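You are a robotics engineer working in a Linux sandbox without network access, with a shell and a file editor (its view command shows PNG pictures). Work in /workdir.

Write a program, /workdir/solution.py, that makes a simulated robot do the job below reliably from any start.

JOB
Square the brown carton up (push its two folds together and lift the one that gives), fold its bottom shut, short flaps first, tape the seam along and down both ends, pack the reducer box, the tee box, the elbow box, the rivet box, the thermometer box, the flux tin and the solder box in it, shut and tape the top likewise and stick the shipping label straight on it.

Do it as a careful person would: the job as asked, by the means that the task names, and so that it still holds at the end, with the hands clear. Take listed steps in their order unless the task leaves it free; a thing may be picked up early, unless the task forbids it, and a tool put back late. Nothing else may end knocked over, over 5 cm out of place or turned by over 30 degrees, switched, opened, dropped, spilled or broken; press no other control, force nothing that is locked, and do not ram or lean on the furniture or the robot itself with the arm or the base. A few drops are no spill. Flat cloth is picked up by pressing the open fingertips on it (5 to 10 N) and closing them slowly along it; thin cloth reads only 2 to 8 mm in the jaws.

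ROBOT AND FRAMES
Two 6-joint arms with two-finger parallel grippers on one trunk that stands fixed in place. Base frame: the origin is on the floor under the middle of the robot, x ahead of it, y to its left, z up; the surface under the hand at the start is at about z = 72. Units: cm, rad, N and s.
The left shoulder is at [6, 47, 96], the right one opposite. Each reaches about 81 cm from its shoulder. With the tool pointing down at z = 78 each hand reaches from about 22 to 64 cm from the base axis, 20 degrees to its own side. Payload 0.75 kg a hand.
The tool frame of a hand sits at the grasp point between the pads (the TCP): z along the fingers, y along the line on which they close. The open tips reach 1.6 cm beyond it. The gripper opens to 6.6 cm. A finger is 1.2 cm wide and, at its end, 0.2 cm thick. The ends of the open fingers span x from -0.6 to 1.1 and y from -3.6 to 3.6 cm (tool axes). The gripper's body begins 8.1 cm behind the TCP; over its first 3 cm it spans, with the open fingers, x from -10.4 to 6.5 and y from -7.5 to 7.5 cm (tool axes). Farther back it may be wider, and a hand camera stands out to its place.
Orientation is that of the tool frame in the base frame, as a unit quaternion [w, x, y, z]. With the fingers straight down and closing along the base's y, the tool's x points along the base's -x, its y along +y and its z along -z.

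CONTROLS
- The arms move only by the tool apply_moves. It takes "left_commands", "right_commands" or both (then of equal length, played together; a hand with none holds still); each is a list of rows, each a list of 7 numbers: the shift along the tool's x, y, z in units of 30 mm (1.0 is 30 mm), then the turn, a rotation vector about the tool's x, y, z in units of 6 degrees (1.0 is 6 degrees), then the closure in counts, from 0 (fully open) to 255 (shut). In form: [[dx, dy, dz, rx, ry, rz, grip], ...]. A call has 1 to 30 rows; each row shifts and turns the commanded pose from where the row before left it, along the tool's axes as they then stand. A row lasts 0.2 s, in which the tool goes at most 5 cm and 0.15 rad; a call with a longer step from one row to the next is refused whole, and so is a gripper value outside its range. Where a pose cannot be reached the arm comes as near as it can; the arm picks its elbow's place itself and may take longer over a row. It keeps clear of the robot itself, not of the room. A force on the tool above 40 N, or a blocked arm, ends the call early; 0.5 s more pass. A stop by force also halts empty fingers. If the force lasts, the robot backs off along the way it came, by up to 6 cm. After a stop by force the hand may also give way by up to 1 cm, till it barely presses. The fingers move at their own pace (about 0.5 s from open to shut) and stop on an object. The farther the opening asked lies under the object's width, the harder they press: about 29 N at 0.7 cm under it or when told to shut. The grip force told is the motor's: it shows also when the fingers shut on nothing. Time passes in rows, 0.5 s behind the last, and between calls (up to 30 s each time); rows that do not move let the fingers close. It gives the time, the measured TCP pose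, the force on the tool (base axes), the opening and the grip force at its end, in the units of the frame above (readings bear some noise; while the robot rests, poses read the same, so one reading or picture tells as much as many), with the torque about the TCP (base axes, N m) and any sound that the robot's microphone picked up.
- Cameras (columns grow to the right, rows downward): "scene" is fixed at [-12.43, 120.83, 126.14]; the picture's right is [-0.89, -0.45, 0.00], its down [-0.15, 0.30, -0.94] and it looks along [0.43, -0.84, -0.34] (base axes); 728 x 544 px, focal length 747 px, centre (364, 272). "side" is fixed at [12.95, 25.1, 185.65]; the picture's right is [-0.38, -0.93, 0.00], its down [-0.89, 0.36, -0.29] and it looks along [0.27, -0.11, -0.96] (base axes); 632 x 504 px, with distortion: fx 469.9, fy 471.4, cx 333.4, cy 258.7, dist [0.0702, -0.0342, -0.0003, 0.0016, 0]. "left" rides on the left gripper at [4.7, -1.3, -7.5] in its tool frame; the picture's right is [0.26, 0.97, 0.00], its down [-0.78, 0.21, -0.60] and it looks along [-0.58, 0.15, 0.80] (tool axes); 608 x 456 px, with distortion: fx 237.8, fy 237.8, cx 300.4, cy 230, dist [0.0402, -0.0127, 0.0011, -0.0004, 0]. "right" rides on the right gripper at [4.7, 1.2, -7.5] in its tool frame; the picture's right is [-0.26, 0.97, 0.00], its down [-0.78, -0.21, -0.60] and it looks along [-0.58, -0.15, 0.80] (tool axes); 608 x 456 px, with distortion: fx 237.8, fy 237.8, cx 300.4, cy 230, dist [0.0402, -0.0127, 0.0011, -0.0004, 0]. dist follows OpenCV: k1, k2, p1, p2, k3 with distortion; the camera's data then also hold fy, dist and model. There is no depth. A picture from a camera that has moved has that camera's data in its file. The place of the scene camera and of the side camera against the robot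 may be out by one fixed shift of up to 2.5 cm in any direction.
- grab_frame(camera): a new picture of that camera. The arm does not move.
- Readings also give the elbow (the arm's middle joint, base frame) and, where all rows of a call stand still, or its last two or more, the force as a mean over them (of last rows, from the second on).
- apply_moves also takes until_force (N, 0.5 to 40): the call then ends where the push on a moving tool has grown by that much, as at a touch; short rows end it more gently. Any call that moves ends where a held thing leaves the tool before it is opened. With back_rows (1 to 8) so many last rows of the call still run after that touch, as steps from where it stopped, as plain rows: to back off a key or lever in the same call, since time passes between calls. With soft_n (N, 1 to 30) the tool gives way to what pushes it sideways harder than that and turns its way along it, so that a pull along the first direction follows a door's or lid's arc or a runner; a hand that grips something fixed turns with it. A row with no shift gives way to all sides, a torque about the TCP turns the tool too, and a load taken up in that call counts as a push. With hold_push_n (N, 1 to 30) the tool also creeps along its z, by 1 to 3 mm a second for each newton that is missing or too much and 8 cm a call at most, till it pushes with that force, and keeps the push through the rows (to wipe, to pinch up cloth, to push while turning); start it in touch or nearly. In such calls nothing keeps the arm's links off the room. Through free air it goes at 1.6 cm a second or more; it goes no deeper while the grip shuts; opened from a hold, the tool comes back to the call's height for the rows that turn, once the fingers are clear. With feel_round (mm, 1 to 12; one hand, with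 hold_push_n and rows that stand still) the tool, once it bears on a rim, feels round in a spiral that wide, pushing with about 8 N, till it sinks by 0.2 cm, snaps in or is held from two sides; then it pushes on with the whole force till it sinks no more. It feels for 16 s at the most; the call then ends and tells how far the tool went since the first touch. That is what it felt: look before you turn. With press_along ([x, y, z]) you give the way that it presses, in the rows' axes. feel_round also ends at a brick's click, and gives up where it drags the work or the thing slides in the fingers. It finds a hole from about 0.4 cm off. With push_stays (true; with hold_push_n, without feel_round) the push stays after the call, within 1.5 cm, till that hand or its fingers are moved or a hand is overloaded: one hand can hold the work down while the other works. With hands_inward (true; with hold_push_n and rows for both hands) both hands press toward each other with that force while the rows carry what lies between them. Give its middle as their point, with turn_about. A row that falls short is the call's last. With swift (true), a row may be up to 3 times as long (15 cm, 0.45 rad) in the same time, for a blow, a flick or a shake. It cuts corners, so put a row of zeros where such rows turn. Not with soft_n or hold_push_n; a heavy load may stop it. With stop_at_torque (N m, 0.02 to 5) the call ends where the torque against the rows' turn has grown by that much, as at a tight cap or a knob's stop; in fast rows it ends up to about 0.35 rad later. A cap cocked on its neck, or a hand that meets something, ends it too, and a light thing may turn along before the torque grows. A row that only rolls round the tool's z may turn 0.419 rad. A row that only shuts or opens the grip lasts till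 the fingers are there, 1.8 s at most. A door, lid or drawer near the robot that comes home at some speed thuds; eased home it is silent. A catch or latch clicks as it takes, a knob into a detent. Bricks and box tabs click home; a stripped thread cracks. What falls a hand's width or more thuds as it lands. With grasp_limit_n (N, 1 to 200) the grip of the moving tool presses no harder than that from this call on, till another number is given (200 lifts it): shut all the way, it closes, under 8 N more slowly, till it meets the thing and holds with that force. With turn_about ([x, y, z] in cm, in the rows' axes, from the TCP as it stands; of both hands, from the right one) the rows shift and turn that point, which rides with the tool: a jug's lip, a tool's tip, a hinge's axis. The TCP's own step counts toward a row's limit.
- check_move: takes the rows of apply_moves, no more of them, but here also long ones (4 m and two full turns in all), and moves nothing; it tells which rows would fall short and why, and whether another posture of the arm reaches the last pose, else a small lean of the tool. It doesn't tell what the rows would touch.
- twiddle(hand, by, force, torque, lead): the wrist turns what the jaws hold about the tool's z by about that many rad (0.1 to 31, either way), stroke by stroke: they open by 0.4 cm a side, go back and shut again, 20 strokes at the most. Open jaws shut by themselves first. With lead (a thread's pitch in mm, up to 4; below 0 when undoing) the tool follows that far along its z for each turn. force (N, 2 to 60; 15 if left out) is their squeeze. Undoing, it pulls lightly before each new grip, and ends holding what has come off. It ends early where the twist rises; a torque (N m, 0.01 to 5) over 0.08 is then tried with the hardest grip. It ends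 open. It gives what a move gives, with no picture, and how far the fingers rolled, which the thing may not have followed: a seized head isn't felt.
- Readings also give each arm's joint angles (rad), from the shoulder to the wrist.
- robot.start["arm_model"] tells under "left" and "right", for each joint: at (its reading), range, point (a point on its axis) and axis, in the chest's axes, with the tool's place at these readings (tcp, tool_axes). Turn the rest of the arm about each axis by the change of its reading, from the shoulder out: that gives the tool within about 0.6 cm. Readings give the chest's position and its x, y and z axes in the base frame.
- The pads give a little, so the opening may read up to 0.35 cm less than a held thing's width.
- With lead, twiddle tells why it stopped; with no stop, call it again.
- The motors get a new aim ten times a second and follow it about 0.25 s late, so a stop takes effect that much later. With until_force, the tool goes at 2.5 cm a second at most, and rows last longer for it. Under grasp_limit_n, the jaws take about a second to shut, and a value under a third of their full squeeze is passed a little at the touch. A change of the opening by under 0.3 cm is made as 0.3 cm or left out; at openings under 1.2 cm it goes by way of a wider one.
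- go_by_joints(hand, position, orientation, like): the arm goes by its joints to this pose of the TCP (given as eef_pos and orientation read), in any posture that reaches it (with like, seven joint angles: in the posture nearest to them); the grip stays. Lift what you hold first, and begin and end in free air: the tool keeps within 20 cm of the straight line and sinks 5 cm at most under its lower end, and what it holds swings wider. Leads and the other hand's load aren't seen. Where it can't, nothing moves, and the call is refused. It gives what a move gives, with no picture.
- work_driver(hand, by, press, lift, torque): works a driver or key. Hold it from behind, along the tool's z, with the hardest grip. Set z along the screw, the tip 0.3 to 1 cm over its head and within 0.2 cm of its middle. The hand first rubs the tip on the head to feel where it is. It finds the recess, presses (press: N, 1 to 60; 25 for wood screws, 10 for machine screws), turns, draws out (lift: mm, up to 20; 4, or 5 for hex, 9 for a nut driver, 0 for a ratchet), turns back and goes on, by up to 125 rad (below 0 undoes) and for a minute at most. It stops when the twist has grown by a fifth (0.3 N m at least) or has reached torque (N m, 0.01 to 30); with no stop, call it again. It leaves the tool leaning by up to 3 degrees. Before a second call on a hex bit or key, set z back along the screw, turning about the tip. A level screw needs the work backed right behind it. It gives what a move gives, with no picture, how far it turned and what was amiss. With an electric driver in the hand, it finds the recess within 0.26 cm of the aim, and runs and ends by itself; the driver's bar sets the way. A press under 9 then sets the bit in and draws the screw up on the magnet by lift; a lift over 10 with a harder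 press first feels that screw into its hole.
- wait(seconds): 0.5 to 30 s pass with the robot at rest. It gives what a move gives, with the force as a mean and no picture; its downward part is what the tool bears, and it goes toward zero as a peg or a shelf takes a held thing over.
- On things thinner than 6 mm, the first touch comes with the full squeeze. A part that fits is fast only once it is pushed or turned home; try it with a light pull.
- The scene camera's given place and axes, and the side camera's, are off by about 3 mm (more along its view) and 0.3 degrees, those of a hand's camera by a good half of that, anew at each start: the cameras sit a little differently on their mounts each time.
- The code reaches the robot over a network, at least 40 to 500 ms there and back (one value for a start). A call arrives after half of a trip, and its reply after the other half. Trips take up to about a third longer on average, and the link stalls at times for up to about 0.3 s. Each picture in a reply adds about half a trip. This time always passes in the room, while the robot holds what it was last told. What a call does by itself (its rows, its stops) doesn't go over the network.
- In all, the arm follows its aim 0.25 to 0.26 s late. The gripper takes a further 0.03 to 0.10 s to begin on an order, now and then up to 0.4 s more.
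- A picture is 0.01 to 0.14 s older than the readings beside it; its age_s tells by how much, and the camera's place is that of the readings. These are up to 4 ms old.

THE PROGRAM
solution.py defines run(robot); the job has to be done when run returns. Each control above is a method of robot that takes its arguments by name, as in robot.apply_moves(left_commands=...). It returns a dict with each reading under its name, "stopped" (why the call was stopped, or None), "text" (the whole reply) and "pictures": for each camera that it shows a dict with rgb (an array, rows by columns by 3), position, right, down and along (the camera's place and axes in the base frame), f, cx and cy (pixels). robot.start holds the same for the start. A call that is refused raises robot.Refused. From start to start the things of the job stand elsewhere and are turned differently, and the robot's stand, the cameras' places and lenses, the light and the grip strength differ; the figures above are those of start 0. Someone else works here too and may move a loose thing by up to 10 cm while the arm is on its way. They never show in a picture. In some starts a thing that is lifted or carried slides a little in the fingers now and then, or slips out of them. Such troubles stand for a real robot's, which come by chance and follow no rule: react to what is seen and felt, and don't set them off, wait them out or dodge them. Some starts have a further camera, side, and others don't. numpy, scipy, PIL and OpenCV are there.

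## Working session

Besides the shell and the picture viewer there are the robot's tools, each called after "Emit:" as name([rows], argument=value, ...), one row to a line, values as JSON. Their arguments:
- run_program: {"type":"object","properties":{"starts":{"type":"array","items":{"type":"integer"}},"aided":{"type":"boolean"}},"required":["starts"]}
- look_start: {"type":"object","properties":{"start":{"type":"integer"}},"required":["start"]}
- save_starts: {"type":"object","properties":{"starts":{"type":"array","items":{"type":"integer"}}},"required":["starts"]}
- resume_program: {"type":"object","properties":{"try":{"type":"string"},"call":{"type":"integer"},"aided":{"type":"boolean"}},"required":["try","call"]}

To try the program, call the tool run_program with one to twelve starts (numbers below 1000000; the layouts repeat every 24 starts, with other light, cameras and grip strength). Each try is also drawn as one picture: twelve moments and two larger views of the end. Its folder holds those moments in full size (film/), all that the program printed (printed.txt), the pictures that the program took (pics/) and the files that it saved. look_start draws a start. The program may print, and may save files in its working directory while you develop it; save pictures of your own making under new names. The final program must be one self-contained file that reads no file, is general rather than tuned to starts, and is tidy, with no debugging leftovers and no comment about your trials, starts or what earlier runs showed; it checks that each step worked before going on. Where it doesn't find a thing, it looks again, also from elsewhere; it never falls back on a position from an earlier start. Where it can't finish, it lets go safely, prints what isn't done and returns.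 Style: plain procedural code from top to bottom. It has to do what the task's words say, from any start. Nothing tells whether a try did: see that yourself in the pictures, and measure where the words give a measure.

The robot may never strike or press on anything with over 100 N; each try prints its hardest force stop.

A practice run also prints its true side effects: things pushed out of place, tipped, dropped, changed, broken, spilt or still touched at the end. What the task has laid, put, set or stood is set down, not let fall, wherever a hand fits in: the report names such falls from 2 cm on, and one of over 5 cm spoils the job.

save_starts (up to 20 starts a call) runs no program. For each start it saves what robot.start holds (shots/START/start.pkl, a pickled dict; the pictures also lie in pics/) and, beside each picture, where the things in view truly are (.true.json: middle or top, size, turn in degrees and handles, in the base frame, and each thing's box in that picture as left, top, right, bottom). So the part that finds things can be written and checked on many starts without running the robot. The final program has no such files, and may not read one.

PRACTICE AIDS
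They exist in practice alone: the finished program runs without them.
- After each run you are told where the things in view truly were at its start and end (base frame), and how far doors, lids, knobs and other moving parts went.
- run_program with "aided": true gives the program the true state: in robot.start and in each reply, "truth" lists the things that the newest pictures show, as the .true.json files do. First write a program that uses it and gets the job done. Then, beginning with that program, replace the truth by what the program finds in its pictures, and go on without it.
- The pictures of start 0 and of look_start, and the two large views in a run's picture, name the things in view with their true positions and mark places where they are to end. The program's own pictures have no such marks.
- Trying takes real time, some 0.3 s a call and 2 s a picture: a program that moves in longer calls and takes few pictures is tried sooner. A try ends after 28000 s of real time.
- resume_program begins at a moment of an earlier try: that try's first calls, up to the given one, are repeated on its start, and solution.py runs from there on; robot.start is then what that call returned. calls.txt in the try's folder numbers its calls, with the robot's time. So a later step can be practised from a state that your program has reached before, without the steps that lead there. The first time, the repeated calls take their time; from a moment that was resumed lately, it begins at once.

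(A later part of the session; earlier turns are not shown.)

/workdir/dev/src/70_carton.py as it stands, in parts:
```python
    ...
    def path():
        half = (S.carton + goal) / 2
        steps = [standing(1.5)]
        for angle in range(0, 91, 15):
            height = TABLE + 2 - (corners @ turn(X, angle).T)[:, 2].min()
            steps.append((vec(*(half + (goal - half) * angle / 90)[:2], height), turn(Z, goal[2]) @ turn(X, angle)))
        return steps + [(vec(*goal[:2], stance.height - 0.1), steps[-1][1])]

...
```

```bash
cd /workdir && sed -n '/CHECKPOINT 5/,$p' runs/072_start2/log.txt | cut -c1-220 | head -110
```

```text
CHECKPOINT 5 tape the bottom seam call 187 cpu 47
swing 0 0.32
[189 378] take_gun:1749 r p[49 -22 91.3] d[0 -0.1 -0.3] a0 F[-7 -4 -1] o0.00
[190 379] take_gun:1749 r p[49.2 -21.9 85.6] d[0.2 0 0 ] a0 F[2 -0 2] o5.50
found gun [54.9 -18.3 -1.2] 0.74 0.47
gun err [0.2 0 -0.2]
[193 381] take_gun:1757 r p[49 -20.9 79.4] d[-0 -0.1 -0.2] a0 F[0 -0 1] o5.50
[194 382] take_gun:1758 r p[49.2 -19.9 75.7] d[0.2 0.1 0 ] a0 F[-5 -2 2] o5.50
[195 384] take_gun:1759 r p[49 -19.9 75.6] d[-0 0.1 -0.1] a0 F[7 3 -2] o5.50
[196 385] take_gun:1760 r p[49 -20 75.5] d[-0 0 -0.2] a0 F[7 4 -0] o2.20
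[197 391] take_gun:1763 r p[56.2 -23.1 99.1] d[0.4 -0.2 -0.6] a2 F[2 0 -9] o2.18
[198 394] take_gun:1764 r p[58.3 -8.1 112.9] d[0.1 0.2 -0.9] a1 F[2 1 -8] o2.18
[199 396] run_tape:1848 l p[31.6 7.4 100.2] d[-0.2 -0.1 0.1] a1 F[-0 -1 2] o6.60
[200] SEEN run_tape:1849 [38.5 3.5 147 ] [85 85 54 46] 0.42 moved [-0.2 0.4 -1.4] err [0.4 0.1 -1 ] z 85.6 back b=53 front b=46 left b=89 left wall=88 right b=89
[201 397] run_tape:1850 l p[31.5 7.9 98.7] d[-0.1 -0.1 -0.3] a1 F[2 -6 1] o6.60
[202 400] run_tape:1851 l p[31.5 8.1 92.2] d[-0.1 0.2 -0.5] a1 F[1 -3 20] o6.51
[203] SEEN run_tape:1853 [38.7 3.9 147 ] [90 90 90 90] 0.54 moved [0.2 0.4 0 ] err [0.4 -0 0 ] z 85.6 back b=90 front b=89 left b=90 left wall=88
[204 402] start_tape:1811 r p[57.8 -7.9 111.4] d[0.2 -0 -0.8] a1 F[10 3 -5] o2.18
roller (-15.5, 2.5, 100) [-15.6 0.1 1.8] lead [0 -0.1 0.6]
[205] GRIP true centre [5.4 -1.3 -0.1] pivot -6 seen centre [4.8 -1.7 -0.2] x [-3.8 1.1 -0.8 0.3]
TRUE roller [-15.2 -1.7 2.4] model [-15.5 -0.7 2.9]
sight seam 0.3 off -1.1 model [-15.5 -0.7 2.9] contrast 1.0
[207 404] start_tape:1814 r p[57.1 -8 106.3] d[-0.1 0 0.1] a0 F[1 -0 -1] o2.18
roller (-15.5, -3, 100) [-15.3 -0.2 -2.3] lead [0 0 0]
[208 406] start_tape:1816 r p[55.3 -6.5 104.9] d[-0.2 0.5 -0.8] a2 F[10 1 -7] o2.20 heard: rip
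roller (-13.5, -3, 100, 7) [-12.4 -0.3 -3.5] lead [0 0.2 0.4]
[209 408] start_tape:1819 r p[55 -6.4 106.7] d[-0.3 0.8 -0.9] a2 F[4 -3 -10] o2.22 heard: rip
roller (-13.5, -1.5, 100, 7) [-12.1 -0.1 -1.7] lead [0 0.3 0.6]
[210 409] start_tape:1820 r p[55 -6.6 108.5] d[-0.3 0.8 -0.8] a2 F[4 -2 -9] o2.24
roller (-13.5, 0, 100, 7) [-12.1 -0.1 0.1] lead [0 0.4 0.5]
[211 412] start_tape:1821 r p[52.4 -5.3 111.1] d[0.1 0.2 -0.7] a2 F[8 5 -5] o2.20
roller (-12.6, 1.9, 92, 2) [-11.7 0.4 1.9] lead [0 0.1 0.6]
[212] GRIP true centre [5.4 -1.6 -0 ] pivot -6 seen centre [4.9 -2.1 0 ] x [-7 -3.6 -0.6 0.6]
TRUE roller [-12.9 -0.5 0.7] model [-12.8 0.1 1.4]
[213 414] start_tape:1827 r p[50.8 -3.5 112 ] d[0.2 0.1 -1 ] a1 F[4 0 -7] o2.18
roller (-11.8, 2.5, 87) [-11.6 0.2 2.1] lead [-0.1 -0 0.8]
sight seam 0.4 off -0.7 model [-11.6 0.2 2.1] contrast 0.98
[215 415] start_tape:1827 r p[50.6 -4.3 112.4] d[0.3 -0 -0.9] a1 F[8 6 -4] o2.18
roller (-11.8, 2.5, 87) [-11.9 0 2.5] lead [-0 -0.1 0.8]
sight seam 0.4 off 0.0 model [-11.9 0 2.5] contrast 0.98
[217 417] run_tape:1856 r p[49.2 -3.7 111.8] d[-0 -0.1 -0.3] a1 F[4 2 7] o2.18 heard: rip
roller (-11.3, 1.35, 85, 1, -13) [-11.4 0.2 1.9] lead [-0 -0.2 0.8]
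[218 419] run_tape:1858 r p[45.4 -0.9 111.8] d[-0.3 0.2 -0.4] a2 F[4 4 6] o2.18 heard: rip
roller (-7, 1.35, 85, 2, -13) [-6.2 -0 1.8] lead [-0.6 -0.2 0.8]
[219 421] run_tape:1858 r p[42.6 0.9 111.7] d[-0.3 0.2 -0.5] a2 F[4 3 7] o2.18 heard: rip
roller (-3, 1.35, 85, 2, -13) [-2.7 -0 1.8] lead [-0.9 -0.2 0.8]
[220 425] run_tape:1860 l p[36.8 18.8 96.9] d[0 0.1 -0.1] a0 F[5 -4 -1] o6.60
[221 427] run_tape:1862 r p[37.5 4 111.8] d[-0.5 0.2 -0.4] a2 F[3 3 6] o2.18 heard: rip
roller (3, 1.35, 85, 2, -13) [3.3 0.2 1.9] lead [-1.1 -0.3 0.8]
[222 429] run_tape:1862 r p[31.9 8 111.2] d[-1 0.6 -1 ] a5 F[-2 -4 5] o2.18 heard: rip
roller (9.5, 1.35, 85, 2, -13) [11 0.2 1.4] lead [-2.3 -0.5 0.8]
[223 431] run_tape:1863 l p[44.4 8.6 95.7] d[-0 0.1 0 ] a0 F[-6 4 -0] o2.99
[224 433] run_tape:1864 l p[46.1 9.2 92.1] d[1.6 0.8 0.3] a2 F[8 -4 18] o2.88 heard: rip
[225 437] finish_tape:1834 r p[25.7 11.8 108.9] d[-1 0.3 -2.6] a8 F[-2 -6 -3] o2.18
roller (11.3, 1.35, 65, 2, -12) [12.6 1 -0.9] lead [-2.3 -1.3 0.8]
[226 444] finish_tape:1836 r p[16.8 18.9 105.5] d[0.2 -0.1 -0.6] a4 F[1 -8 -2] o2.18 heard: snap
[227 445] finish_tape:1836 r p[15.8 19.5 103.7] d[0.1 -0.1 -0.4] a3 F[-1 -8 -4] o2.18
roller (13.8, -0.8, 34, 0, -2) [14.3 -1.1 -1 ] lead [0 -0.4 0.8]
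[228 447] finish_tape:1837 r p[15.9 19.1 102.2] d[1.2 -0.2 -0.1] a2 F[-4 3 -1] o2.22 heard: rip
roller (13.5, -1.5, 30, -6, -1) [12.8 -0.7 -1.2] lead [0 0.2 0.6]
[229 448] press_tape_on:1805 r p[16 18.6 101.2] d[1.6 -0.2 -0.4] a1 F[-3 10 -5] o2.31
roller (13.5, -2, 30, -8) [11.9 -0.3 -1.5] lead [0 0.4 0.6]
[230 450] press_tape_on:1805 r p[16.1 18.3 101.7] d[1.8 -0.2 -1.1] a1 F[-3 11 -9] o2.31
roller (13.5, -0.8, 30, -8) [11.8 0 -1.2] lead [0 0.4 0.6]
[231 451] press_tape_on:1805 r p[16.3 18.2 101.6] d[2 -0.3 -0 ] a2 F[-4 -0 -1] o2.38
roller (13.5, -2, 30, -10) [11.2 -0.2 -0.9] lead [0 0.5 0.6]
[232 453] press_tape_on:1805 r p[16.7 18.2 101.7] d[2.5 -0.2 -1.1] a2 F[-4 4 -10] o2.40
roller (13.5, -0.8, 30, -10) [11 -0.1 -1 ] lead [0 0.6 0.6]
[233 454] press_tape_on:1805 r p[16.8 17.9 101.6] d[2.7 -0.4 0 ] a3 F[-5 3 -0] o2.46
roller (13.5, -2, 30, -12) [10.5 -0.1 -0.7] lead [0 0.7 0.6]
[234 456] press_tape_on:1805 r p[17.3 17.8 101.7] d[3.2 -0.4 -1.1] a3 F[-4 5 -9] o2.49
roller (13.5, -0.8, 30, -12) [10.3 0 -1 ] lead [0 0.7 0.6]
[235 457] press_tape_on:1805 r p[17.3 17.8 101.8] d[3.2 -0.5 0.2] a4 F[-7 3 0] o2.55 heard: snap
roller (13.5, -2, 30, -14) [9.9 -0.2 -0.3] lead [0 0.9 0.6]
[236 458] press_tape_on:1805 r p[17.4 17.7 101.7] d[3.4 -0.5 -1 ] a4 F[-4 8 -8] o2.57
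roller (13.5, -0.8, 30, -14) [9.8 0.1 -0.5] lead [0 0.8 0.6]
[237 460] finish_tape:1842 r p[18.2 17 101.2] d[3 -0.5 -0.9] a5 F[-2 10 -7] o2.57
roller (13.5, -3, 36, -6) [9.8 0.2 -2.3] lead [0 0.7 0.6]
[238 462] finish_tape:1842 r p[19.7 16.1 103.1] d[2.6 -0.4 -0.8] a5 F[0 11 -7] o2.57
roller (13.5, -3, 44, -6) [9.8 -0.1 -2.2] lead [0 0.7 0.6]
[239 464] finish_tape:1842 r p[21.3 14.8 104.6] d[2.4 -0.3 -0.7] a5 F[-0 10 -5] o2.57
roller (13.5, -3, 52, -6) [9.8 0 -2.2] lead [0 0.7 0.6]
[240 467] finish_tape:1843 r p[27 10.3 119.7] d[0.2 0.2 -0.9] a1 F[1 2 -7] o2.18
roller (15, 10, 85) [14.8 0.8 9.7] lead [0 0.1 0.6]
[241 471] run_tape:1866 l p[44.6 30.5 104.5] d[0.2 0 -0.2] a0 F[2 -0 -3] o2.99
SINGULAR put_gun_back:1772 right 0.00
[242 474] put_gun_back:1772 r p[59.6 -10.7 120.3] d[2.3 -1.8 0.3] a7 F[-8 -4 -6] o2.18
[243] GRIP true centre [6.1 -0.9 0.1] pivot -8 seen centre [6.1 -1.8 0.2] x [-9.2 0 0.2 0.7]
TRUE roller [-23.6 1.3 9.2] model [-23.1 0.4 9.2]
CLEAR put_gun_back:1774 right label feeder -0.1
[244 478] put_gun_back:1774 r p[57.7 -23.1 98.5] d[3.7 -1.1 6.9] a15 F[-7 0 -4] o2.18 SHORT right: row 12 (row 12: joint 6 at its end (1 is at the shoulder); short by 2.9 cm and 0.07 rad)
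LIMIT put_gun_back:1775 right joint 6 -0.26
CLEAR put_gun_back:1775 right label feeder -1.3
[245 478] put_gun_back:1775 r p[57.5 -23 97.7] d[8.8 -2.5 21 ] a82 F[-8 -0 -3] o2.18 SHORT right: row 1 (row 1: joint 6 at its end (1 is at the shoulder); short by 1.2 cm and 0.017 rad)
[246 480] put_gun_back:1776 r p[57.6 -22.9 97.9] d[0.1 0 0.2] a2 F[0 0 -2] o4.47
LIMIT put_gun_back:1778 right joint 6 0.02
[247 481] put_gun_back:1778 r p[55.9 -34.7 100 ] d[0.2 -0.1 0.2] a2 F[7 -2 -2] o4.47
[248 484] seam_is_taped:1871 r p[53.5 -13.8 93.1] d[0.1 0.2 0.5] a3 F[-11 -5 -1] o6.58
[249 487] seam_is_taped:1872 l p[24.2 21.7 94.7] d[0.1 -0 0.1] a0 F[4 -4 0] o6.60
[250] SEEN seam_is_taped:1873 [37.9 4.1 151.6] [88 88 56 42] 0.53 moved [-0.9 0.2 4.6] err [0.6 -0.3 -0.4] z 85.6 back b=90 left b=90 left wall=88 right b=90
TAPE [59 71 66 65 -1 35 67 65 57 53 68 66]
TROUBLE tape the bottom seam the tape does not lie all along the seam and down both ends
[254] truth (array([37.2, 4.4, 85.6]), 152.0) back b=90 left b=90 left wall=88 right b=90
[255 490] stand_back:2167 l p[24 21.7 94.6] d[-0.1 -0.1 -0 ] a0 F[2 -4 1] o6.60
[256 491] stand_back:2169 l p[23.2 23.9 104.4] d[-0 -0.1 0.2] a0 F[1 -2 -2] o6.60
[257 493] park:1110 l p[30 41.9 103.2] d[0 -0.1 0.2] a0 F[4 -2 1] o6.60
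[258 494] stand_back:2167 r p[53.7 -14.1 92.8] d[0.3 -0.2 0.2] a2 F[-11 -6 -1] o6.58
STRETCH stand_back:2169 right 0.21
[259 496] stand_back:2169 r p[53.2 -17.1 101.6] d[-0.1 -0.5 -0.1] a2 F[5 2 -1] o6.58
[260 500] park:1110 r p[30.1 -42.1 102.4] d[0.1 -0.1 -0.6] a2 F[3 0 1] o6.58
```

```bash
cd /workdir && sed -n '/CHECKPOINT 5/,$p' runs/072_start5/log.txt | cut -c1-200 | head -90
```

```text
CHECKPOINT 5 tape the bottom seam call 202 cpu 32
swing -50 0.33
[204 333] take_gun:1749 r p[36 -37.2 85.8] d[0.5 0.1 0.3] a1 F[1 1 1] o0.00
[205 334] take_gun:1749 r p[36 -37.2 85.9] d[0.5 0 0.3] a1 F[-1 0 -2] o5.50
found gun [41.1 -33.5 2 ] 0.77 0.58
gun err [-0.5 -0.1 0 ]
[208 336] take_gun:1757 r p[35.3 -36.5 79.5] d[-0.1 -0.2 -0.1] a1 F[2 1 2] o5.50
[209 337] take_gun:1758 r p[35.2 -35.5 75.5] d[-0.2 0 -0.2] a0 F[-2 -1 3] o5.50
[210 338] take_gun:1759 r p[35.3 -35.5 75.5] d[-0.1 0 -0.2] a0 F[2 0 -2] o5.50
[211 339] take_gun:1759 r p[35.3 -35.5 75.7] d[-0.1 0 -0 ] a0 F[1 1 -4] o5.50
[212 341] take_gun:1760 r p[35.3 -35.6 75.7] d[-0.1 -0.1 0 ] a1 F[0 0 -0] o2.24
[213 347] take_gun:1763 r p[44.9 -27.1 99.5] d[0.2 -0.1 -0.2] a2 F[-0 0 -11] o2.18
[214 349] take_gun:1764 r p[58.8 -9.6 113.6] d[0 0.1 -0.2] a1 F[-8 -4 -4] o2.18
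[215 351] run_tape:1848 l p[31.7 5.3 100.1] d[-0.4 -0.2 0 ] a1 F[-0 -0 2] o6.59
[216] SEEN run_tape:1849 [39.2 1.4 148.8] [85 85 54 44] 0.41 moved [0.1 0.1 -0.6] err [0.3 -0.2 -1.2] z 85.6 back b=53 front b=46 left b=89 left wall=88 right b=89
[217 353] run_tape:1850 l p[32.2 5.6 99.1] d[-0 -0 0.1] a1 F[0 -0 2] o6.59
[218 355] run_tape:1851 l p[32.1 5.6 93 ] d[-0.1 -0 0.4] a1 F[-3 1 31] o6.56
[219] SEEN run_tape:1853 [39.1 1.6 147.4] [90 90 90 90] 0.51 moved [-0.1 0.1 -1.4] err [0.2 -0.1 -2.6] z 85.6 back b=90 front b=90 left b=90 left wall=88
[220 357] start_tape:1811 r p[58.4 -10 111.1] d[0.3 0.1 -1.1] a1 F[10 4 -5] o2.18
roller (-15.5, 2.5, 100) [-15.5 -0 1.4] lead [0 0 0.9]
[221] GRIP true centre [5.9 -2 -0 ] pivot -5 seen centre [5.6 -1.7 -0.2] x [-3.8 1.1 -0.2 0.8]
TRUE roller [-15.7 -0.8 1.4] model [-15.3 -0.8 1.7]
sight seam 0.3 off -0.8 model [-15.3 -0.8 1.7] contrast 1.04
[223 359] start_tape:1814 r p[58 -10.1 107.3] d[-0 -0.1 -0.1] a0 F[1 1 -0] o2.18
roller (-15.5, -3, 100) [-15.4 0.1 -2.2] lead [0 -0.1 0.2]
[224 362] start_tape:1816 r p[55.8 -8 105.8] d[-0.6 0.9 -1 ] a3 F[12 2 -8] o2.24
roller (-13.5, -3, 100, 7) [-11.5 -0.5 -3.3] lead [0 0.3 0.5]
[225 363] press_tape_on:1805 r p[55.5 -8 105.9] d[-0.7 1.2 -1 ] a5 F[11 3 -6] o2.27
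roller (-13.5, -3, 100, 8.5) [-10.8 -0.3 -3 ] lead [0 0.6 0.5]
[226 364] press_tape_on:1805 r p[55.2 -8.1 107 ] d[-0.8 1.4 -1.2] a5 F[4 -1 -10] o2.30
roller (-13.5, -1.8, 100, 8.5) [-10.4 -0 -1.9] lead [0 0.6 0.5]
[227 366] press_tape_on:1805 r p[55 -8.1 106.9] d[-1 1.4 -0.1] a7 F[4 -2 -1] o2.37 heard: rip
roller (-13.5, -3, 100, 10) [-9.8 -0.3 -1.8] lead [0 0.8 0.5]
[228 367] start_tape:1819 r p[54.9 -7.9 107.7] d[-1 1.8 -0.8] a6 F[3 0 -10] o2.37
roller (-13.5, -1.5, 100, 7) [-9.8 -0 -1.1] lead [0 0.8 0.1]
[229 368] start_tape:1820 r p[54.9 -8 108.6] d[-1 1.7 -1.1] a6 F[3 -1 -9] o2.37
roller (-13.5, 0, 100, 7) [-9.8 0.1 -0.2] lead [0 0.7 0.3]
[230 371] start_tape:1821 r p[53 -7.5 111.7] d[0 0.2 -0.8] a2 F[9 4 -5] o2.18
roller (-12.6, 1.9, 92, 2) [-11.7 0.7 1.6] lead [0 0.2 0.5]
[231] GRIP true centre [6.2 -2.3 0.1] pivot -6 seen centre [6.1 -1.9 -0 ] x [-5.9 -1.1 0.2 0.9]
TRUE roller [-13 0.1 0.7] model [-12.2 0.2 0.9]
[232 373] start_tape:1827 r p[51.3 -5.8 112.9] d[0.2 0 -1.1] a1 F[2 -1 -7] o2.18
roller (-11.8, 2.5, 87) [-11.6 0.4 1.9] lead [-0.1 -0.1 1 ]
sight seam 0.3 off 0.1 model [-11.6 0.4 1.9] contrast 1.09
[234 375] run_tape:1856 r p[50.6 -5.7 110.7] d[0.4 -0.5 -2.8] a4 F[4 1 -3] o2.18
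roller (-11.3, 1.35, 85, 1, -13) [-12.9 1.2 -0.4] lead [-0.1 -1.1 1 ]
[235 377] run_tape:1858 r p[48.5 -3 110.2] d[1.4 -0.9 -3.3] a6 F[10 3 -4] o2.34 heard: rip
roller (-7, 1.35, 85, 2, -13) [-10 0.4 -0.9] lead [1.1 -1.4 1 ]
[236 380] run_tape:1858 r p[45.2 -0.4 109.6] d[2.3 -1.4 -3.9] a7 F[12 4 -6] o2.66
roller (-3, 1.35, 85, 2, -13) [-6.4 0.2 -1.5] lead [2.3 -1.6 1 ]
[237 384] run_tape:1860 l p[37.3 16.3 97.2] d[0.1 -0 0.2] a1 F[5 -5 1] o6.59 heard: rip
[238 386] run_tape:1862 r p[38.1 4.7 109.6] d[1.1 -0.3 -3.9] a5 F[2 -6 -6] o2.27
roller (3, 1.35, 85, 2, -13) [3.3 -0.2 -1.5] lead [2 -1.5 1 ]
[239 388] run_tape:1862 r p[34.8 7 111 ] d[3.2 -1.3 -2.5] a5 F[4 -11 -3] o2.50
roller (9.5, 1.35, 85, 2, -13) [7 -1.1 -0.2] lead [3.2 -0.6 1 ]
[240 390] run_tape:1863 l p[45 6.5 95.7] d[0.2 0.3 0.1] a0 F[-6 4 -1] o2.98 heard: snap
[241 393] run_tape:1864 l p[44.9 7.1 89.2] d[-0 1 -2.7] a3 F[0 -0 2] o2.98
[242 398] finish_tape:1834 r p[21.8 13.1 109.6] d[-0.8 0.1 -3.1] a9 F[-0 -9 -4] o2.18
roller (11.3, 1.35, 65, 2, -12) [18 1.3 -1.3] lead [3.2 -1.6 1 ]
[243 403] finish_tape:1836 r p[16.1 18.5 104.4] d[0.2 -0.1 -0.5] a3 F[1 -8 -3] o2.18
roller (13.8, -0.8, 34, 0, -2) [14.2 -1.4 -1 ] lead [0 -0.5 1 ]
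[244 405] finish_tape:1837 r p[17.5 17.5 102.8] d[2.8 -0.5 -0.3] a3 F[-0 1 -1] o2.18
roller (13.5, -1.5, 30, -6, -1) [10.6 -0.9 -0.5] lead [0 0.2 0.2]
[245 407] press_tape_on:1805 r p[18.1 16.6 101.5] d[3.8 -0.7 -0.3] a5 F[0 2 -1] o2.18
roller (13.5, -2, 30, -8) [9.1 -0.2 -1 ] lead [0 0.4 0.2]
[246 408] press_tape_on:1805 r p[18.1 16.5 101.5] d[3.9 -0.7 -1.4] a6 F[-1 5 -9] o2.18
roller (13.5, -0.8, 30, -8) [8.9 0.1 -0.8] lead [0 0.3 0.2]
[247 410] press_tape_on:1805 r p[19 16.4 101.4] d[4.8 -0.8 -0.3] a7 F[-0 2 -1] o2.18
roller (13.5, -2, 30, -10) [7.9 -0.4 -0.6] lead [0 0.6 0.2]
[248 411] press_tape_on:1805 r p[19.1 16.2 101.6] d[5 -0.8 -1.4] a7 F[-0 9 -8] o2.18
roller (13.5, -0.8, 30, -10) [7.7 0.1 -0.5] lead [0 0.6 0.2]
[249 412] press_tape_on:1805 r p[20 16 101.5] d[5.8 -1.1 -0.3] a8 F[0 0 -1] o2.18
roller (13.5, -2, 30, -12) [6.7 -0.2 -0.2] lead [0 0.8 0.2]
[250 414] press_tape_on:1805 r p[20 15.8 101.5] d[6 -1.1 -1.5] a9 F[0 5 -9] o2.18
roller (13.5, -0.8, 30, -12) [6.5 0.2 -0.1] lead [0 0.6 0.2]
[251 415] press_tape_on:1805 r p[21 15.7 101.5] d[6.9 -1.3 -0.3] a9 F[0 1 -2] o2.18
roller (13.5, -2, 30, -14) [5.4 -0.3 0.1] lead [0 0.9 0.2]
[252 417] press_tape_on:1805 r p[21 15.5 101.5] d[7.1 -1.3 -1.5] a10 F[0 6 -9] o2.18
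roller (13.5, -0.8, 30, -14) [5.3 0.2 0.3] lead [0 0.7 0.2]
[253 418] finish_tape:1842 r p[18.2 15.6 101.1] d[3 -0.5 -1.2] a5 F[0 11 -8] o2.18
roller (13.5, -3, 36, -6) [9.7 0.4 -3 ] lead [0 0.4 0.2]
[254 420] finish_tape:1842 r p[20 14.9 103.1] d[2.7 -0.4 -1.2] a5 F[-1 10 -7] o2.18
roller (13.5, -3, 44, -6) [9.6 -0.1 -2.9] lead [0 0.5 0.2]
[255 422] finish_tape:1842 r p[21.9 13.4 104.9] d[2.7 -0.5 -0.9] a6 F[-0 10 -6] o2.18
roller (13.5, -3, 52, -6) [9.3 -0.1 -2.7] lead [0 0.6 0.2]
[256 426] finish_tape:1843 r p[27.6 8.6 120.3] d[0.1 0.1 -1 ] a1 F[-0 2 -7] o2.18
roller (15, 10, 85) [14.9 0.7 9.2] lead [0 0 0.2]
[257 429] run_tape:1866 l p[45.2 28.4 104.4] d[0.4 0.3 -0.3] a1 F[6 -2 0] o2.98
SINGULAR put_gun_back:1772 right 0.06
[258 431] put_gun_back:1772 r p[37.3 3.3 120.4] d[-20.9 13.8 -0.8] a1 F[6 8 -3] o2.18 SHORT right: row 5 (row 5: the arm can't take that pose from this posture; short by 0.8 cm and 0.017 rad)
```

```bash
cd /workdir && sed -n '/CHECKPOINT 5/,$p' runs/072_start11/log.txt | cut -c1-200 | head -120
```

```text
CHECKPOINT 5 tape the bottom seam call 290 cpu 51
swing -30 0.35
[292 510] take_gun:1749 r p[38.5 -35.9 85.9] d[0.5 0.1 0.4] a1 F[1 -0 2] o0.00
[293 511] take_gun:1749 r p[38.4 -36.1 85.9] d[0.5 -0.1 0.4] a1 F[-0 0 -3] o5.47
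found gun [43.4 -32.2 2.4] 0.75 0.6
gun err [0.2 0 1.4]
[296 514] take_gun:1757 r p[37.5 -35.1 79.8] d[-0.2 -0.2 0.1] a0 F[1 1 2] o5.47
[297 515] take_gun:1758 r p[37.5 -34.3 75.6] d[-0.2 -0.1 -0.1] a1 F[-3 -2 3] o5.47
[298 516] take_gun:1759 r p[37.7 -34.2 75.6] d[-0 -0 -0.1] a0 F[-1 0 -3] o5.47
[299 518] take_gun:1760 r p[37.7 -34.2 75.6] d[-0 0 -0.1] a0 F[1 0 1] o2.23
[300 524] take_gun:1763 r p[45.1 -29.7 99.3] d[0.2 0.1 -0.4] a2 F[-0 -0 -10] o2.20
[301 526] take_gun:1764 r p[59 -8.7 113.3] d[-0.1 0.2 -0.5] a1 F[-8 -4 -4] o2.20
[302 528] run_tape:1848 l p[32.5 6.9 100.6] d[-0.3 -0.1 0.5] a1 F[0 -0 3] o6.59
[303] SEEN run_tape:1849 [39.7 2.7 148.2] [85 85 54 44] 0.81 moved [0 0 0] err [0.4 0.3 -0.8] z 85.6 back b=52 front b=45 left b=89 left wall=88
[304 530] run_tape:1850 l p[32.7 6.9 99.2] d[-0.1 -0 0.2] a0 F[-1 1 2] o6.59
[305 533] run_tape:1851 l p[32.7 7.1 92.6] d[-0.1 0.1 -0 ] a0 F[0 2 22] o6.55
[306] SEEN run_tape:1853 [38.8 1.4 150.4] [90 90 90 90] 0.71 moved [-1 -1.2 2.2] err [0.3 0.2 -1.6] z 85.6 back b=90 front b=90 left b=90 left wall=88
[307 534] start_tape:1811 r p[58.4 -9.2 111.6] d[0.1 0.1 -0.6] a1 F[4 2 -3] o2.20
roller (-15.5, 2.5, 100) [-15.3 0.1 2 ] lead [-0.2 -0 0.4]
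[308] GRIP true centre [5.2 -1.8 -0.8] pivot -3 seen centre [5.1 -1.6 -0.4] x [0.3 2.2 -0.5 0 ]
TRUE roller [-15.2 -0.2 2.8] model [-14.9 0.1 2.9]
sight seam 0.3 off -0.2 model [-14.9 0.1 2.9] contrast 1.1
[310 537] start_tape:1814 r p[58.3 -9.5 106.2] d[0.1 -0 -0.2] a1 F[2 1 -2] o2.20
roller (-15.5, -3, 100) [-15.6 -0 -2.7] lead [-0.2 -0 0.2]
[311 539] start_tape:1816 r p[55.7 -7.3 105.2] d[-0.7 1.2 -1.1] a3 F[10 2 -8] o2.23
roller (-13.5, -3, 100, 7) [-11.4 -0.5 -3.4] lead [-0.2 0.3 0.6]
[312 540] press_tape_on:1805 r p[55.3 -7.3 105.4] d[-1 1.5 -1.2] a5 F[12 3 -6] o2.29
roller (-13.5, -3, 100, 8.5) [-10.7 -0.2 -3.1] lead [-0.2 0.5 0.6]
[313 542] press_tape_on:1805 r p[55.2 -7.4 106.5] d[-1 1.6 -1.2] a5 F[3 -1 -9] o2.30
roller (-13.5, -1.8, 100, 8.5) [-10.5 -0.1 -1.9] lead [-0.2 0.6 0.6]
[314 544] press_tape_on:1805 r p[54.9 -7.4 106.5] d[-1.2 1.7 -0.1] a6 F[4 -2 -1] o2.36
roller (-13.5, -3, 100, 10) [-9.9 -0.2 -1.7] lead [-0.2 0.8 0.6]
[315 545] press_tape_on:1805 r p[54.7 -7.2 106.6] d[-1.3 2 -1.2] a6 F[4 -2 -10] o2.38
roller (-13.5, -1.8, 100, 10) [-9.7 -0 -1.6] lead [-0.2 0.8 0.6]
[316 546] start_tape:1819 r p[54.7 -7.2 107 ] d[-1.3 2.1 -1.1] a6 F[2 0 -9] o2.38
roller (-13.5, -1.5, 100, 7) [-9.7 0.1 -1.3] lead [-0.2 0.7 0.4]
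[317 547] start_tape:1820 r p[54.8 -7.2 108.4] d[-1.2 2 -1 ] a6 F[3 -0 -9] o2.38
roller (-13.5, 0, 100, 7) [-9.7 -0.1 0.2] lead [-0.2 0.8 0.3]
[318 550] start_tape:1821 r p[52.9 -7 111.1] d[-0.1 0.5 -0.9] a2 F[10 5 -5] o2.18
roller (-12.6, 1.9, 92, 2) [-11.7 0.6 1.5] lead [-0.2 0.3 0.6]
[319 551] start_tape:1824 r p[52.7 -6.4 111.7] d[-0.5 0.7 -0.6] a3 F[-6 -4 -5] o2.18
roller (-12.6, 1.9, 92, 2) [-11 0.1 2.2] lead [-0.2 0.2 0.4]
[320] GRIP true centre [5.6 -2 -0.5] pivot -5 seen centre [5.1 -1.9 -0.1] x [-4.5 -0.7 -0.5 0.5]
TRUE roller [-12.1 -0.9 1.5] model [-11.7 -0.6 2 ]
[321 553] start_tape:1827 r p[51.4 -5.4 112 ] d[0.2 0.1 -1 ] a1 F[9 6 -5] o2.18
roller (-11.8, 2.5, 87) [-11.8 0.3 1.9] lead [-0.2 0 0.9]
sight seam 0.3 off -0.1 model [-11.8 0.3 1.9] contrast 1.01
[323 555] run_tape:1856 r p[50.6 -5.5 109.4] d[0.5 -0.4 -3 ] a5 F[5 2 -4] o2.18
roller (-11.3, 1.35, 85, 1, -13) [-12.9 1.4 -0.8] lead [-0.2 -1.1 0.9]
[324 557] run_tape:1858 r p[48.2 -2.6 108.7] d[1.2 -0.6 -3.7] a6 F[11 2 -5] o2.39 heard: rip
roller (-7, 1.35, 85, 2, -13) [-9.7 0.4 -1.5] lead [1 -1.4 0.9]
[325 560] run_tape:1858 r p[44.8 -0.5 108.2] d[2.3 -1.3 -4.1] a7 F[13 4 -6] o2.74 heard: rip
roller (-3, 1.35, 85, 2, -13) [-6.3 0.3 -1.9] lead [2.2 -1.7 0.9]
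[326 564] run_tape:1860 l p[35.9 15.9 96.9] d[-0.1 -0.1 -0.1] a1 F[6 -5 -1] o6.59 heard: rip
[327 566] run_tape:1862 r p[38 4.1 108.6] d[1.6 -0.6 -3.8] a6 F[9 6 -6] o2.30
roller (3, 1.35, 85, 2, -13) [2.6 -0.4 -1.6] lead [2.6 -1.3 0.9]
[328 568] run_tape:1862 r p[33.9 6.3 109.4] d[3.6 -1.4 -3 ] a7 F[8 -3 -4] o2.54
roller (9.5, 1.35, 85, 2, -13) [6.5 -0.7 -0.8] lead [3.8 -0.8 0.9]
[329 570] run_tape:1863 l p[43.8 7.4 94.8] d[-0.4 1.2 -0.9] a4 F[4 -2 -3] o2.92 STOP row 6 (right hand): the arm was blocked; the commanded pose is now the measured one
TROUBLE tape the bottom seam stopped in row 6 (right hand): the arm was blocked; the commanded pose is now the measured one clock: 570.5 left_eef_pos: [43.62, 7.18, 94.7] left_orientation: [0.177, 0.6
[331] truth (array([32.2, 10.8, 85.6]), 168.0) back b=50 front b=50 right b=87
[332 572] stand_back:2167 l p[43.9 7.7 94.6] d[0.1 0.2 -0.2] a0 F[4 -3 -5] o2.92
[333 574] stand_back:2169 l p[44.1 11.3 104.7] d[0.1 0.5 0.9] a2 F[0 -1 -3] o2.97
[334 577] park:1110 l p[29.6 42.3 102.9] d[-0.4 0.3 -0.1] a2 F[3 -1 1] o2.97
[335 578] stand_back:2162 r p[37.9 4 109.2] d[-0.6 0.3 -0.3] a1 F[4 1 -4] o1.96
[336 581] put_gun_back:1771 r p[35.3 5.8 118.4] d[-1 0.8 -1 ] a3 F[3 4 -4] o1.96 heard: snap
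SINGULAR put_gun_back:1772 right 0.04
[337 582] put_gun_back:1772 r p[36.5 4.1 119 ] d[-21.9 13.9 -1.1] a6 F[5 9 -5] o1.94 SHORT right: row 1 (row 1: the arm can't take that pose from this posture; short by 0.3 cm and 0.017 rad)
[338] GRIP true centre [8 -1.7 1.4] pivot -23 seen centre [8.5 -1.7 0.9] x [-21.1 0.9 1.9 -0.1]
TRUE roller [-5.2 -0 6.5] model [4.4 -2.9 5.6]
SINGULAR put_gun_back:1774 right 0.05
CLEAR put_gun_back:1774 right label feeder -0.1
[339 586] put_gun_back:1774 r p[42.1 -28.1 94 ] d[0.5 0.1 1.3] a4 F[-6 0 -2] o1.93
CLEAR put_gun_back:1775 right label feeder -0.3
[340 591] put_gun_back:1775 r p[36.4 -33.6 77.2] d[1.4 0.9 1.1] a4 F[0 -1 -0] o1.91
[341 593] put_gun_back:1776 r p[36.4 -33.8 77.1] d[1.3 0.8 1 ] a3 F[2 -0 1] o4.50
[342 594] put_gun_back:1778 r p[33.3 -36.7 88.2] d[0.7 0.4 0.6] a3 F[-0 0 -4] o4.50
[343 595] stand_back:2167 r p[33.3 -36.7 88.3] d[0.6 0.3 0.6] a3 F[-0 0 -4] o4.50
[344 597] stand_back:2169 r p[31.6 -38.6 97.7] d[0.4 -0.1 0.4] a3 F[0 1 -3] o4.50
[345 601] park:1110 r p[29.8 -42 102.2] d[-0.2 -0 -0.8] a2 F[-0 -1 -4] o4.50
[346 602] park:1110 r p[29.9 -42.1 102.7] d[-0.1 -0.1 -0.3] a1 F[0 0 -2] o4.50
[347 605] seam_is_taped:1871 r p[54.3 -15.6 92.1] d[-0.1 -0 -0.5] a1 F[-12 -5 -2] o6.61
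[348 607] seam_is_taped:1872 l p[23.1 17.8 95 ] d[0 -0.5 0.4] a2 F[0 0 2] o6.57
[349] SEEN seam_is_taped:1873 [33.5 8.7 151.4] [88 88 50 46] 0.83 moved [-5.2 7.2 1 ] err [0 0.3 0.4] z 85.6 back b=49 front b=45 left b=87 left wall=90
TAPE [-34 -22 -27 -15 -3 -3 -0 -61 -20 -29 38 40]
found gun [44.3 -30.5 4.4] 0.73 0.42
swing -30 0.35
[353 617] take_gun:1749 r p[38.7 -34.6 85.1] d[-0.2 0.1 -0.4] a1 F[6 1 -2] o6.61
[354 618] take_gun:1749 r p[38.6 -34.7 85.1] d[-0.3 -0 -0.4] a1 F[0 0 -2] o5.51
found gun [44.5 -30.8 4.4] 0.8 0.6
gun err [0.2 0 1.4]
[357 620] take_gun:1757 r p[38.8 -33.9 80 ] d[-0.1 -0.1 0.4] a0 F[2 0 3] o5.51
[358 621] take_gun:1758 r p[38.7 -33.1 75.7] d[-0.2 -0.1 -0 ] a0 F[-5 -2 2] o5.51
[359 622] take_gun:1759 r p[39.1 -33 75.7] d[0.2 -0 0 ] a1 F[-4 -1 1] o5.51
[360 624] take_gun:1759 r p[38.6 -33 75.6] d[-0.2 -0 -0.1] a0 F[2 1 0] o5.51
[361 625] take_gun:1760 r p[38.5 -33.1 75.6] d[-0.4 -0 -0.1] a1 F[2 0 2] o2.23
[362 631] take_gun:1763 r p[45.9 -28.3 99.4] d[0.1 0 -0.3] a2 F[-1 -1 -8] o2.20
[363 634] take_gun:1764 r p[53.3 -1.6 113.6] d[-0.2 0.2 -0.3] a0 F[-7 -6 -5] o2.20
[364 636] run_tape:1848 l p[26.2 12.7 100.7] d[-0.1 0.2 0.7] a2 F[-1 4 -1] o6.57
[365] SEEN run_tape:1849 [33.6 8.7 151.4] [88 88 50 46] 0.77 moved [0.1 0 0 ] err [0.1 0.3 0.4] z 85.6 back b=50 front b=45 left b=87 left wall=90
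[366 638] run_tape:1850 l p[27 12.8 99.4] d[0.5 0.2 0.3] a2 F[-1 -2 2] o6.57
[367 640] run_tape:1851 l p[26.9 12.4 93.2] d[0.4 -0.1 0.5] a2 F[-6 4 33] o6.41
[368] SEEN run_tape:1853 [32.4 6.8 156.4] [90 90 90 90] 0.79 moved [-1.2 -1.8 5 ] err [-0.1 0.3 1.4] z 85.6 back b=78 front b=82 left b=89 left wall=89
[369 642] start_tape:1811 r p[52.8 -1.6 112.3] d[-0.1 0.2 0.1] a0 F[-0 -0 -2] o2.20
roller (-15.5, 2.5, 100) [-15.3 -0.1 2.6] lead [-0.2 0.1 -0.1]
[370] GRIP true centre [5.6 -1.8 -0.6] pivot -5 seen centre [5.4 -1.7 -0.3] x [-1.5 1.9 -0.3 -0 ]
TRUE roller [-14.8 -1.7 3 ] model [-14.9 -0.4 3.2]
sight seam 1.2 off -1.7 model [-14.9 -0.4 3.2] contrast 1.07
[372 644] start_tape:1814 r p[52.5 -3.1 106.4] d[-0 -0.1 0.2] a1 F[0 0 -2] o2.20
roller (-15.5, -3, 100) [-15.5 0.1 -2.8] lead [-0.2 0 -0.2]
[373 647] start_tape:1816 r p[49.8 -1.1 105.2] d[-0.8 1.1 -0.9] a3 F[9 4 -7] o2.27
roller (-13.5, -3, 100, 7) [-11.4 -0.5 -3.7] lead [-0.2 0.4 0.4]
[374 648] press_tape_on:1805 r p[49.5 -1.1 105.5] d[-1 1.4 -1.1] a4 F[12 5 -7] o2.32
roller (-13.5, -3, 100, 8.5) [-10.7 -0.3 -3.2] lead [-0.2 0.6 0.4]
[375 650] press_tape_on:1805 r p[49.3 -1.2 106.9] d[-1.1 1.5 -1 ] a5 F[4 -1 -9] o2.34
roller (-13.5, -1.8, 100, 8.5) [-10.6 -0.1 -1.8] lead [-0.2 0.7 0.4]
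[376 651] press_tape_on:1805 r p[49 -1.2 106.8] d[-1.4 1.6 0.2] a7 F[5 -1 0] o2.41 heard: rip
roller (-13.5, -3, 100, 10) [-9.7 -0.5 -1.6] lead [-0.2 1.1 0.4]
[377 653] start_tape:1819 r p[48.6 -1.4 107.2] d[-1.6 1.8 -1 ] a6 F[2 -0 -10] o2.41
roller (-13.5, -1.5, 100, 7) [-9.6 0.5 -1.4] lead [-0.2 0.8 0.3]
```

```bash
cd /workdir && ls runs/072_start5 runs/072_start5/v | head -60; sed -n '222,228p' runs/072_start5/calls.txt | cut -c1-400; python3 - <<'E'
import pickle,glob
import sys; sys.path.insert(0,'dev')
for r in ('070_start15','071_start16','072_start2','072_start5','072_start11','072_start16'):
    out=[]
    for f in sorted(glob.glob(f'runs/{r}/v/*_right.pkl')):
        try: K=pickle.load(open(f,'rb'))
        except Exception as e: continue
        if 'grip' in K['who'] : out.append((f[-13:-10],K['S']['reply']['right_grasp_force']))
    print(r,out)
E
```

```text
runs/072_start5:
calls.txt
ck
film
film.png
log.txt
pics
printed.txt
solution.py
v

runs/072_start5/v:
002_left.pkl
002_left.png
003_right.pkl
003_right.png
004_side.pkl
004_side.png
006_left.pkl
006_left.png
007_right.pkl
007_right.png
009_left.pkl
009_left.png
010_right.pkl
010_right.png
012_left.pkl
012_left.png
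013_right.pkl
013_right.png
015_left.pkl
015_left.png
016_right.pkl
016_right.png
018_left.pkl
018_left.png
019_right.pkl
019_right.png
020_side.pkl
020_side.png
027_side.pkl
027_side.png
036_side.pkl
036_side.png
038_side.pkl
038_side.png
040_side.pkl
040_side.png
042_side.pkl
042_side.png
044_side.pkl
044_side.png
046_side.pkl
046_side.png
051_side.pkl
051_side.png
053_side.pkl
053_side.png
055_side.pkl
055_side.png
222 357.3 s grab_frame
223 359.1 s apply_moves
224 361.7 s apply_moves
225 362.7 s apply_moves
226 364.2 s apply_moves
227 365.6 s apply_moves
228 367.0 s apply_moves
070_start15 [('121', 31.6), ('128', 31.1), ('152', 31.4), ('332', 33.1), ('339', 33.2), ('366', 32.7)]
071_start16 [('182', 23.3), ('192', 24.4), ('223', 24.8)]
072_start2 [('205', 32.6), ('212', 33.0), ('243', 33.1)]
072_start5 [('221', 25.7), ('231', 25.7), ('259', 27.1)]
072_start11 [('308', 23.9), ('320', 23.8), ('338', 23.8), ('370', 23.9), ('380', 23.9), ('396', 23.9)]
072_start16 [('267', 25.8), ('278', 25.9), ('307', 24.6), ('352', 25.2)]
```

```bash
cd /workdir/dev && cat v.py; ls ../runs/072_start2/v | tail -22 | tr '\n' ' '; python3 v.py 2 700 072_2 251 252 206 214
```

```text
# v.py cols width run start n1 n2 ... (n or n:x,y,w): montage of the program's own pictures
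import sys,glob,cv2,numpy as np
cols,w=int(sys.argv[1]),int(sys.argv[2]); out=[]; a=sys.argv[3:]; D=None
for t in a:
    if '_' in t and ':' not in t: r,s=t.split('_'); D=f'/workdir/runs/{r}_start{s}'; continue
    n,*c=t.split(':')
    f=(sorted(glob.glob(f'{D}/film/*'))[int(n[1:])] if n[0]=='f' else min(glob.glob(f'{D}/v/*.png'),key=lambda f:abs(int(f.split('/')[-1].split('_')[0])-int(n)))); im=cv2.imread(f)
    if c: x,y,k=map(int,c[0].split(',')); im=im[y:y+k*3//4,x:x+k]
    if f.endswith(('left.png','right.png')): im=im[::-1,::-1]
    im=cv2.resize(im,(w,w*3//4),interpolation=cv2.INTER_CUBIC if w>im.shape[1] else cv2.INTER_AREA); cv2.putText(im,D.split('/')[-1].replace('start','')+' '+f.split('/')[-1][:-4],(3,14),0,0.5,(255,0,255),1); out.append(im)
while len(out)%cols: out.append(out[0]*0)
cv2.imwrite('/tmp/m.png',np.vstack([np.hstack(out[i:i+cols]) for i in range(0,len(out),cols)]))
278_left.pkl 278_left.png 279_right.pkl 279_right.png 280_side.pkl 280_side.png 281_side.pkl 281_side.png 282_scene.pkl 282_scene.png 291_side.pkl 291_side.png 292_left.pkl 292_left.png 293_right.pkl 293_right.png 294_side.pkl 294_side.png 295_side.pkl 295_side.png 296_scene.pkl 296_scene.png 
```

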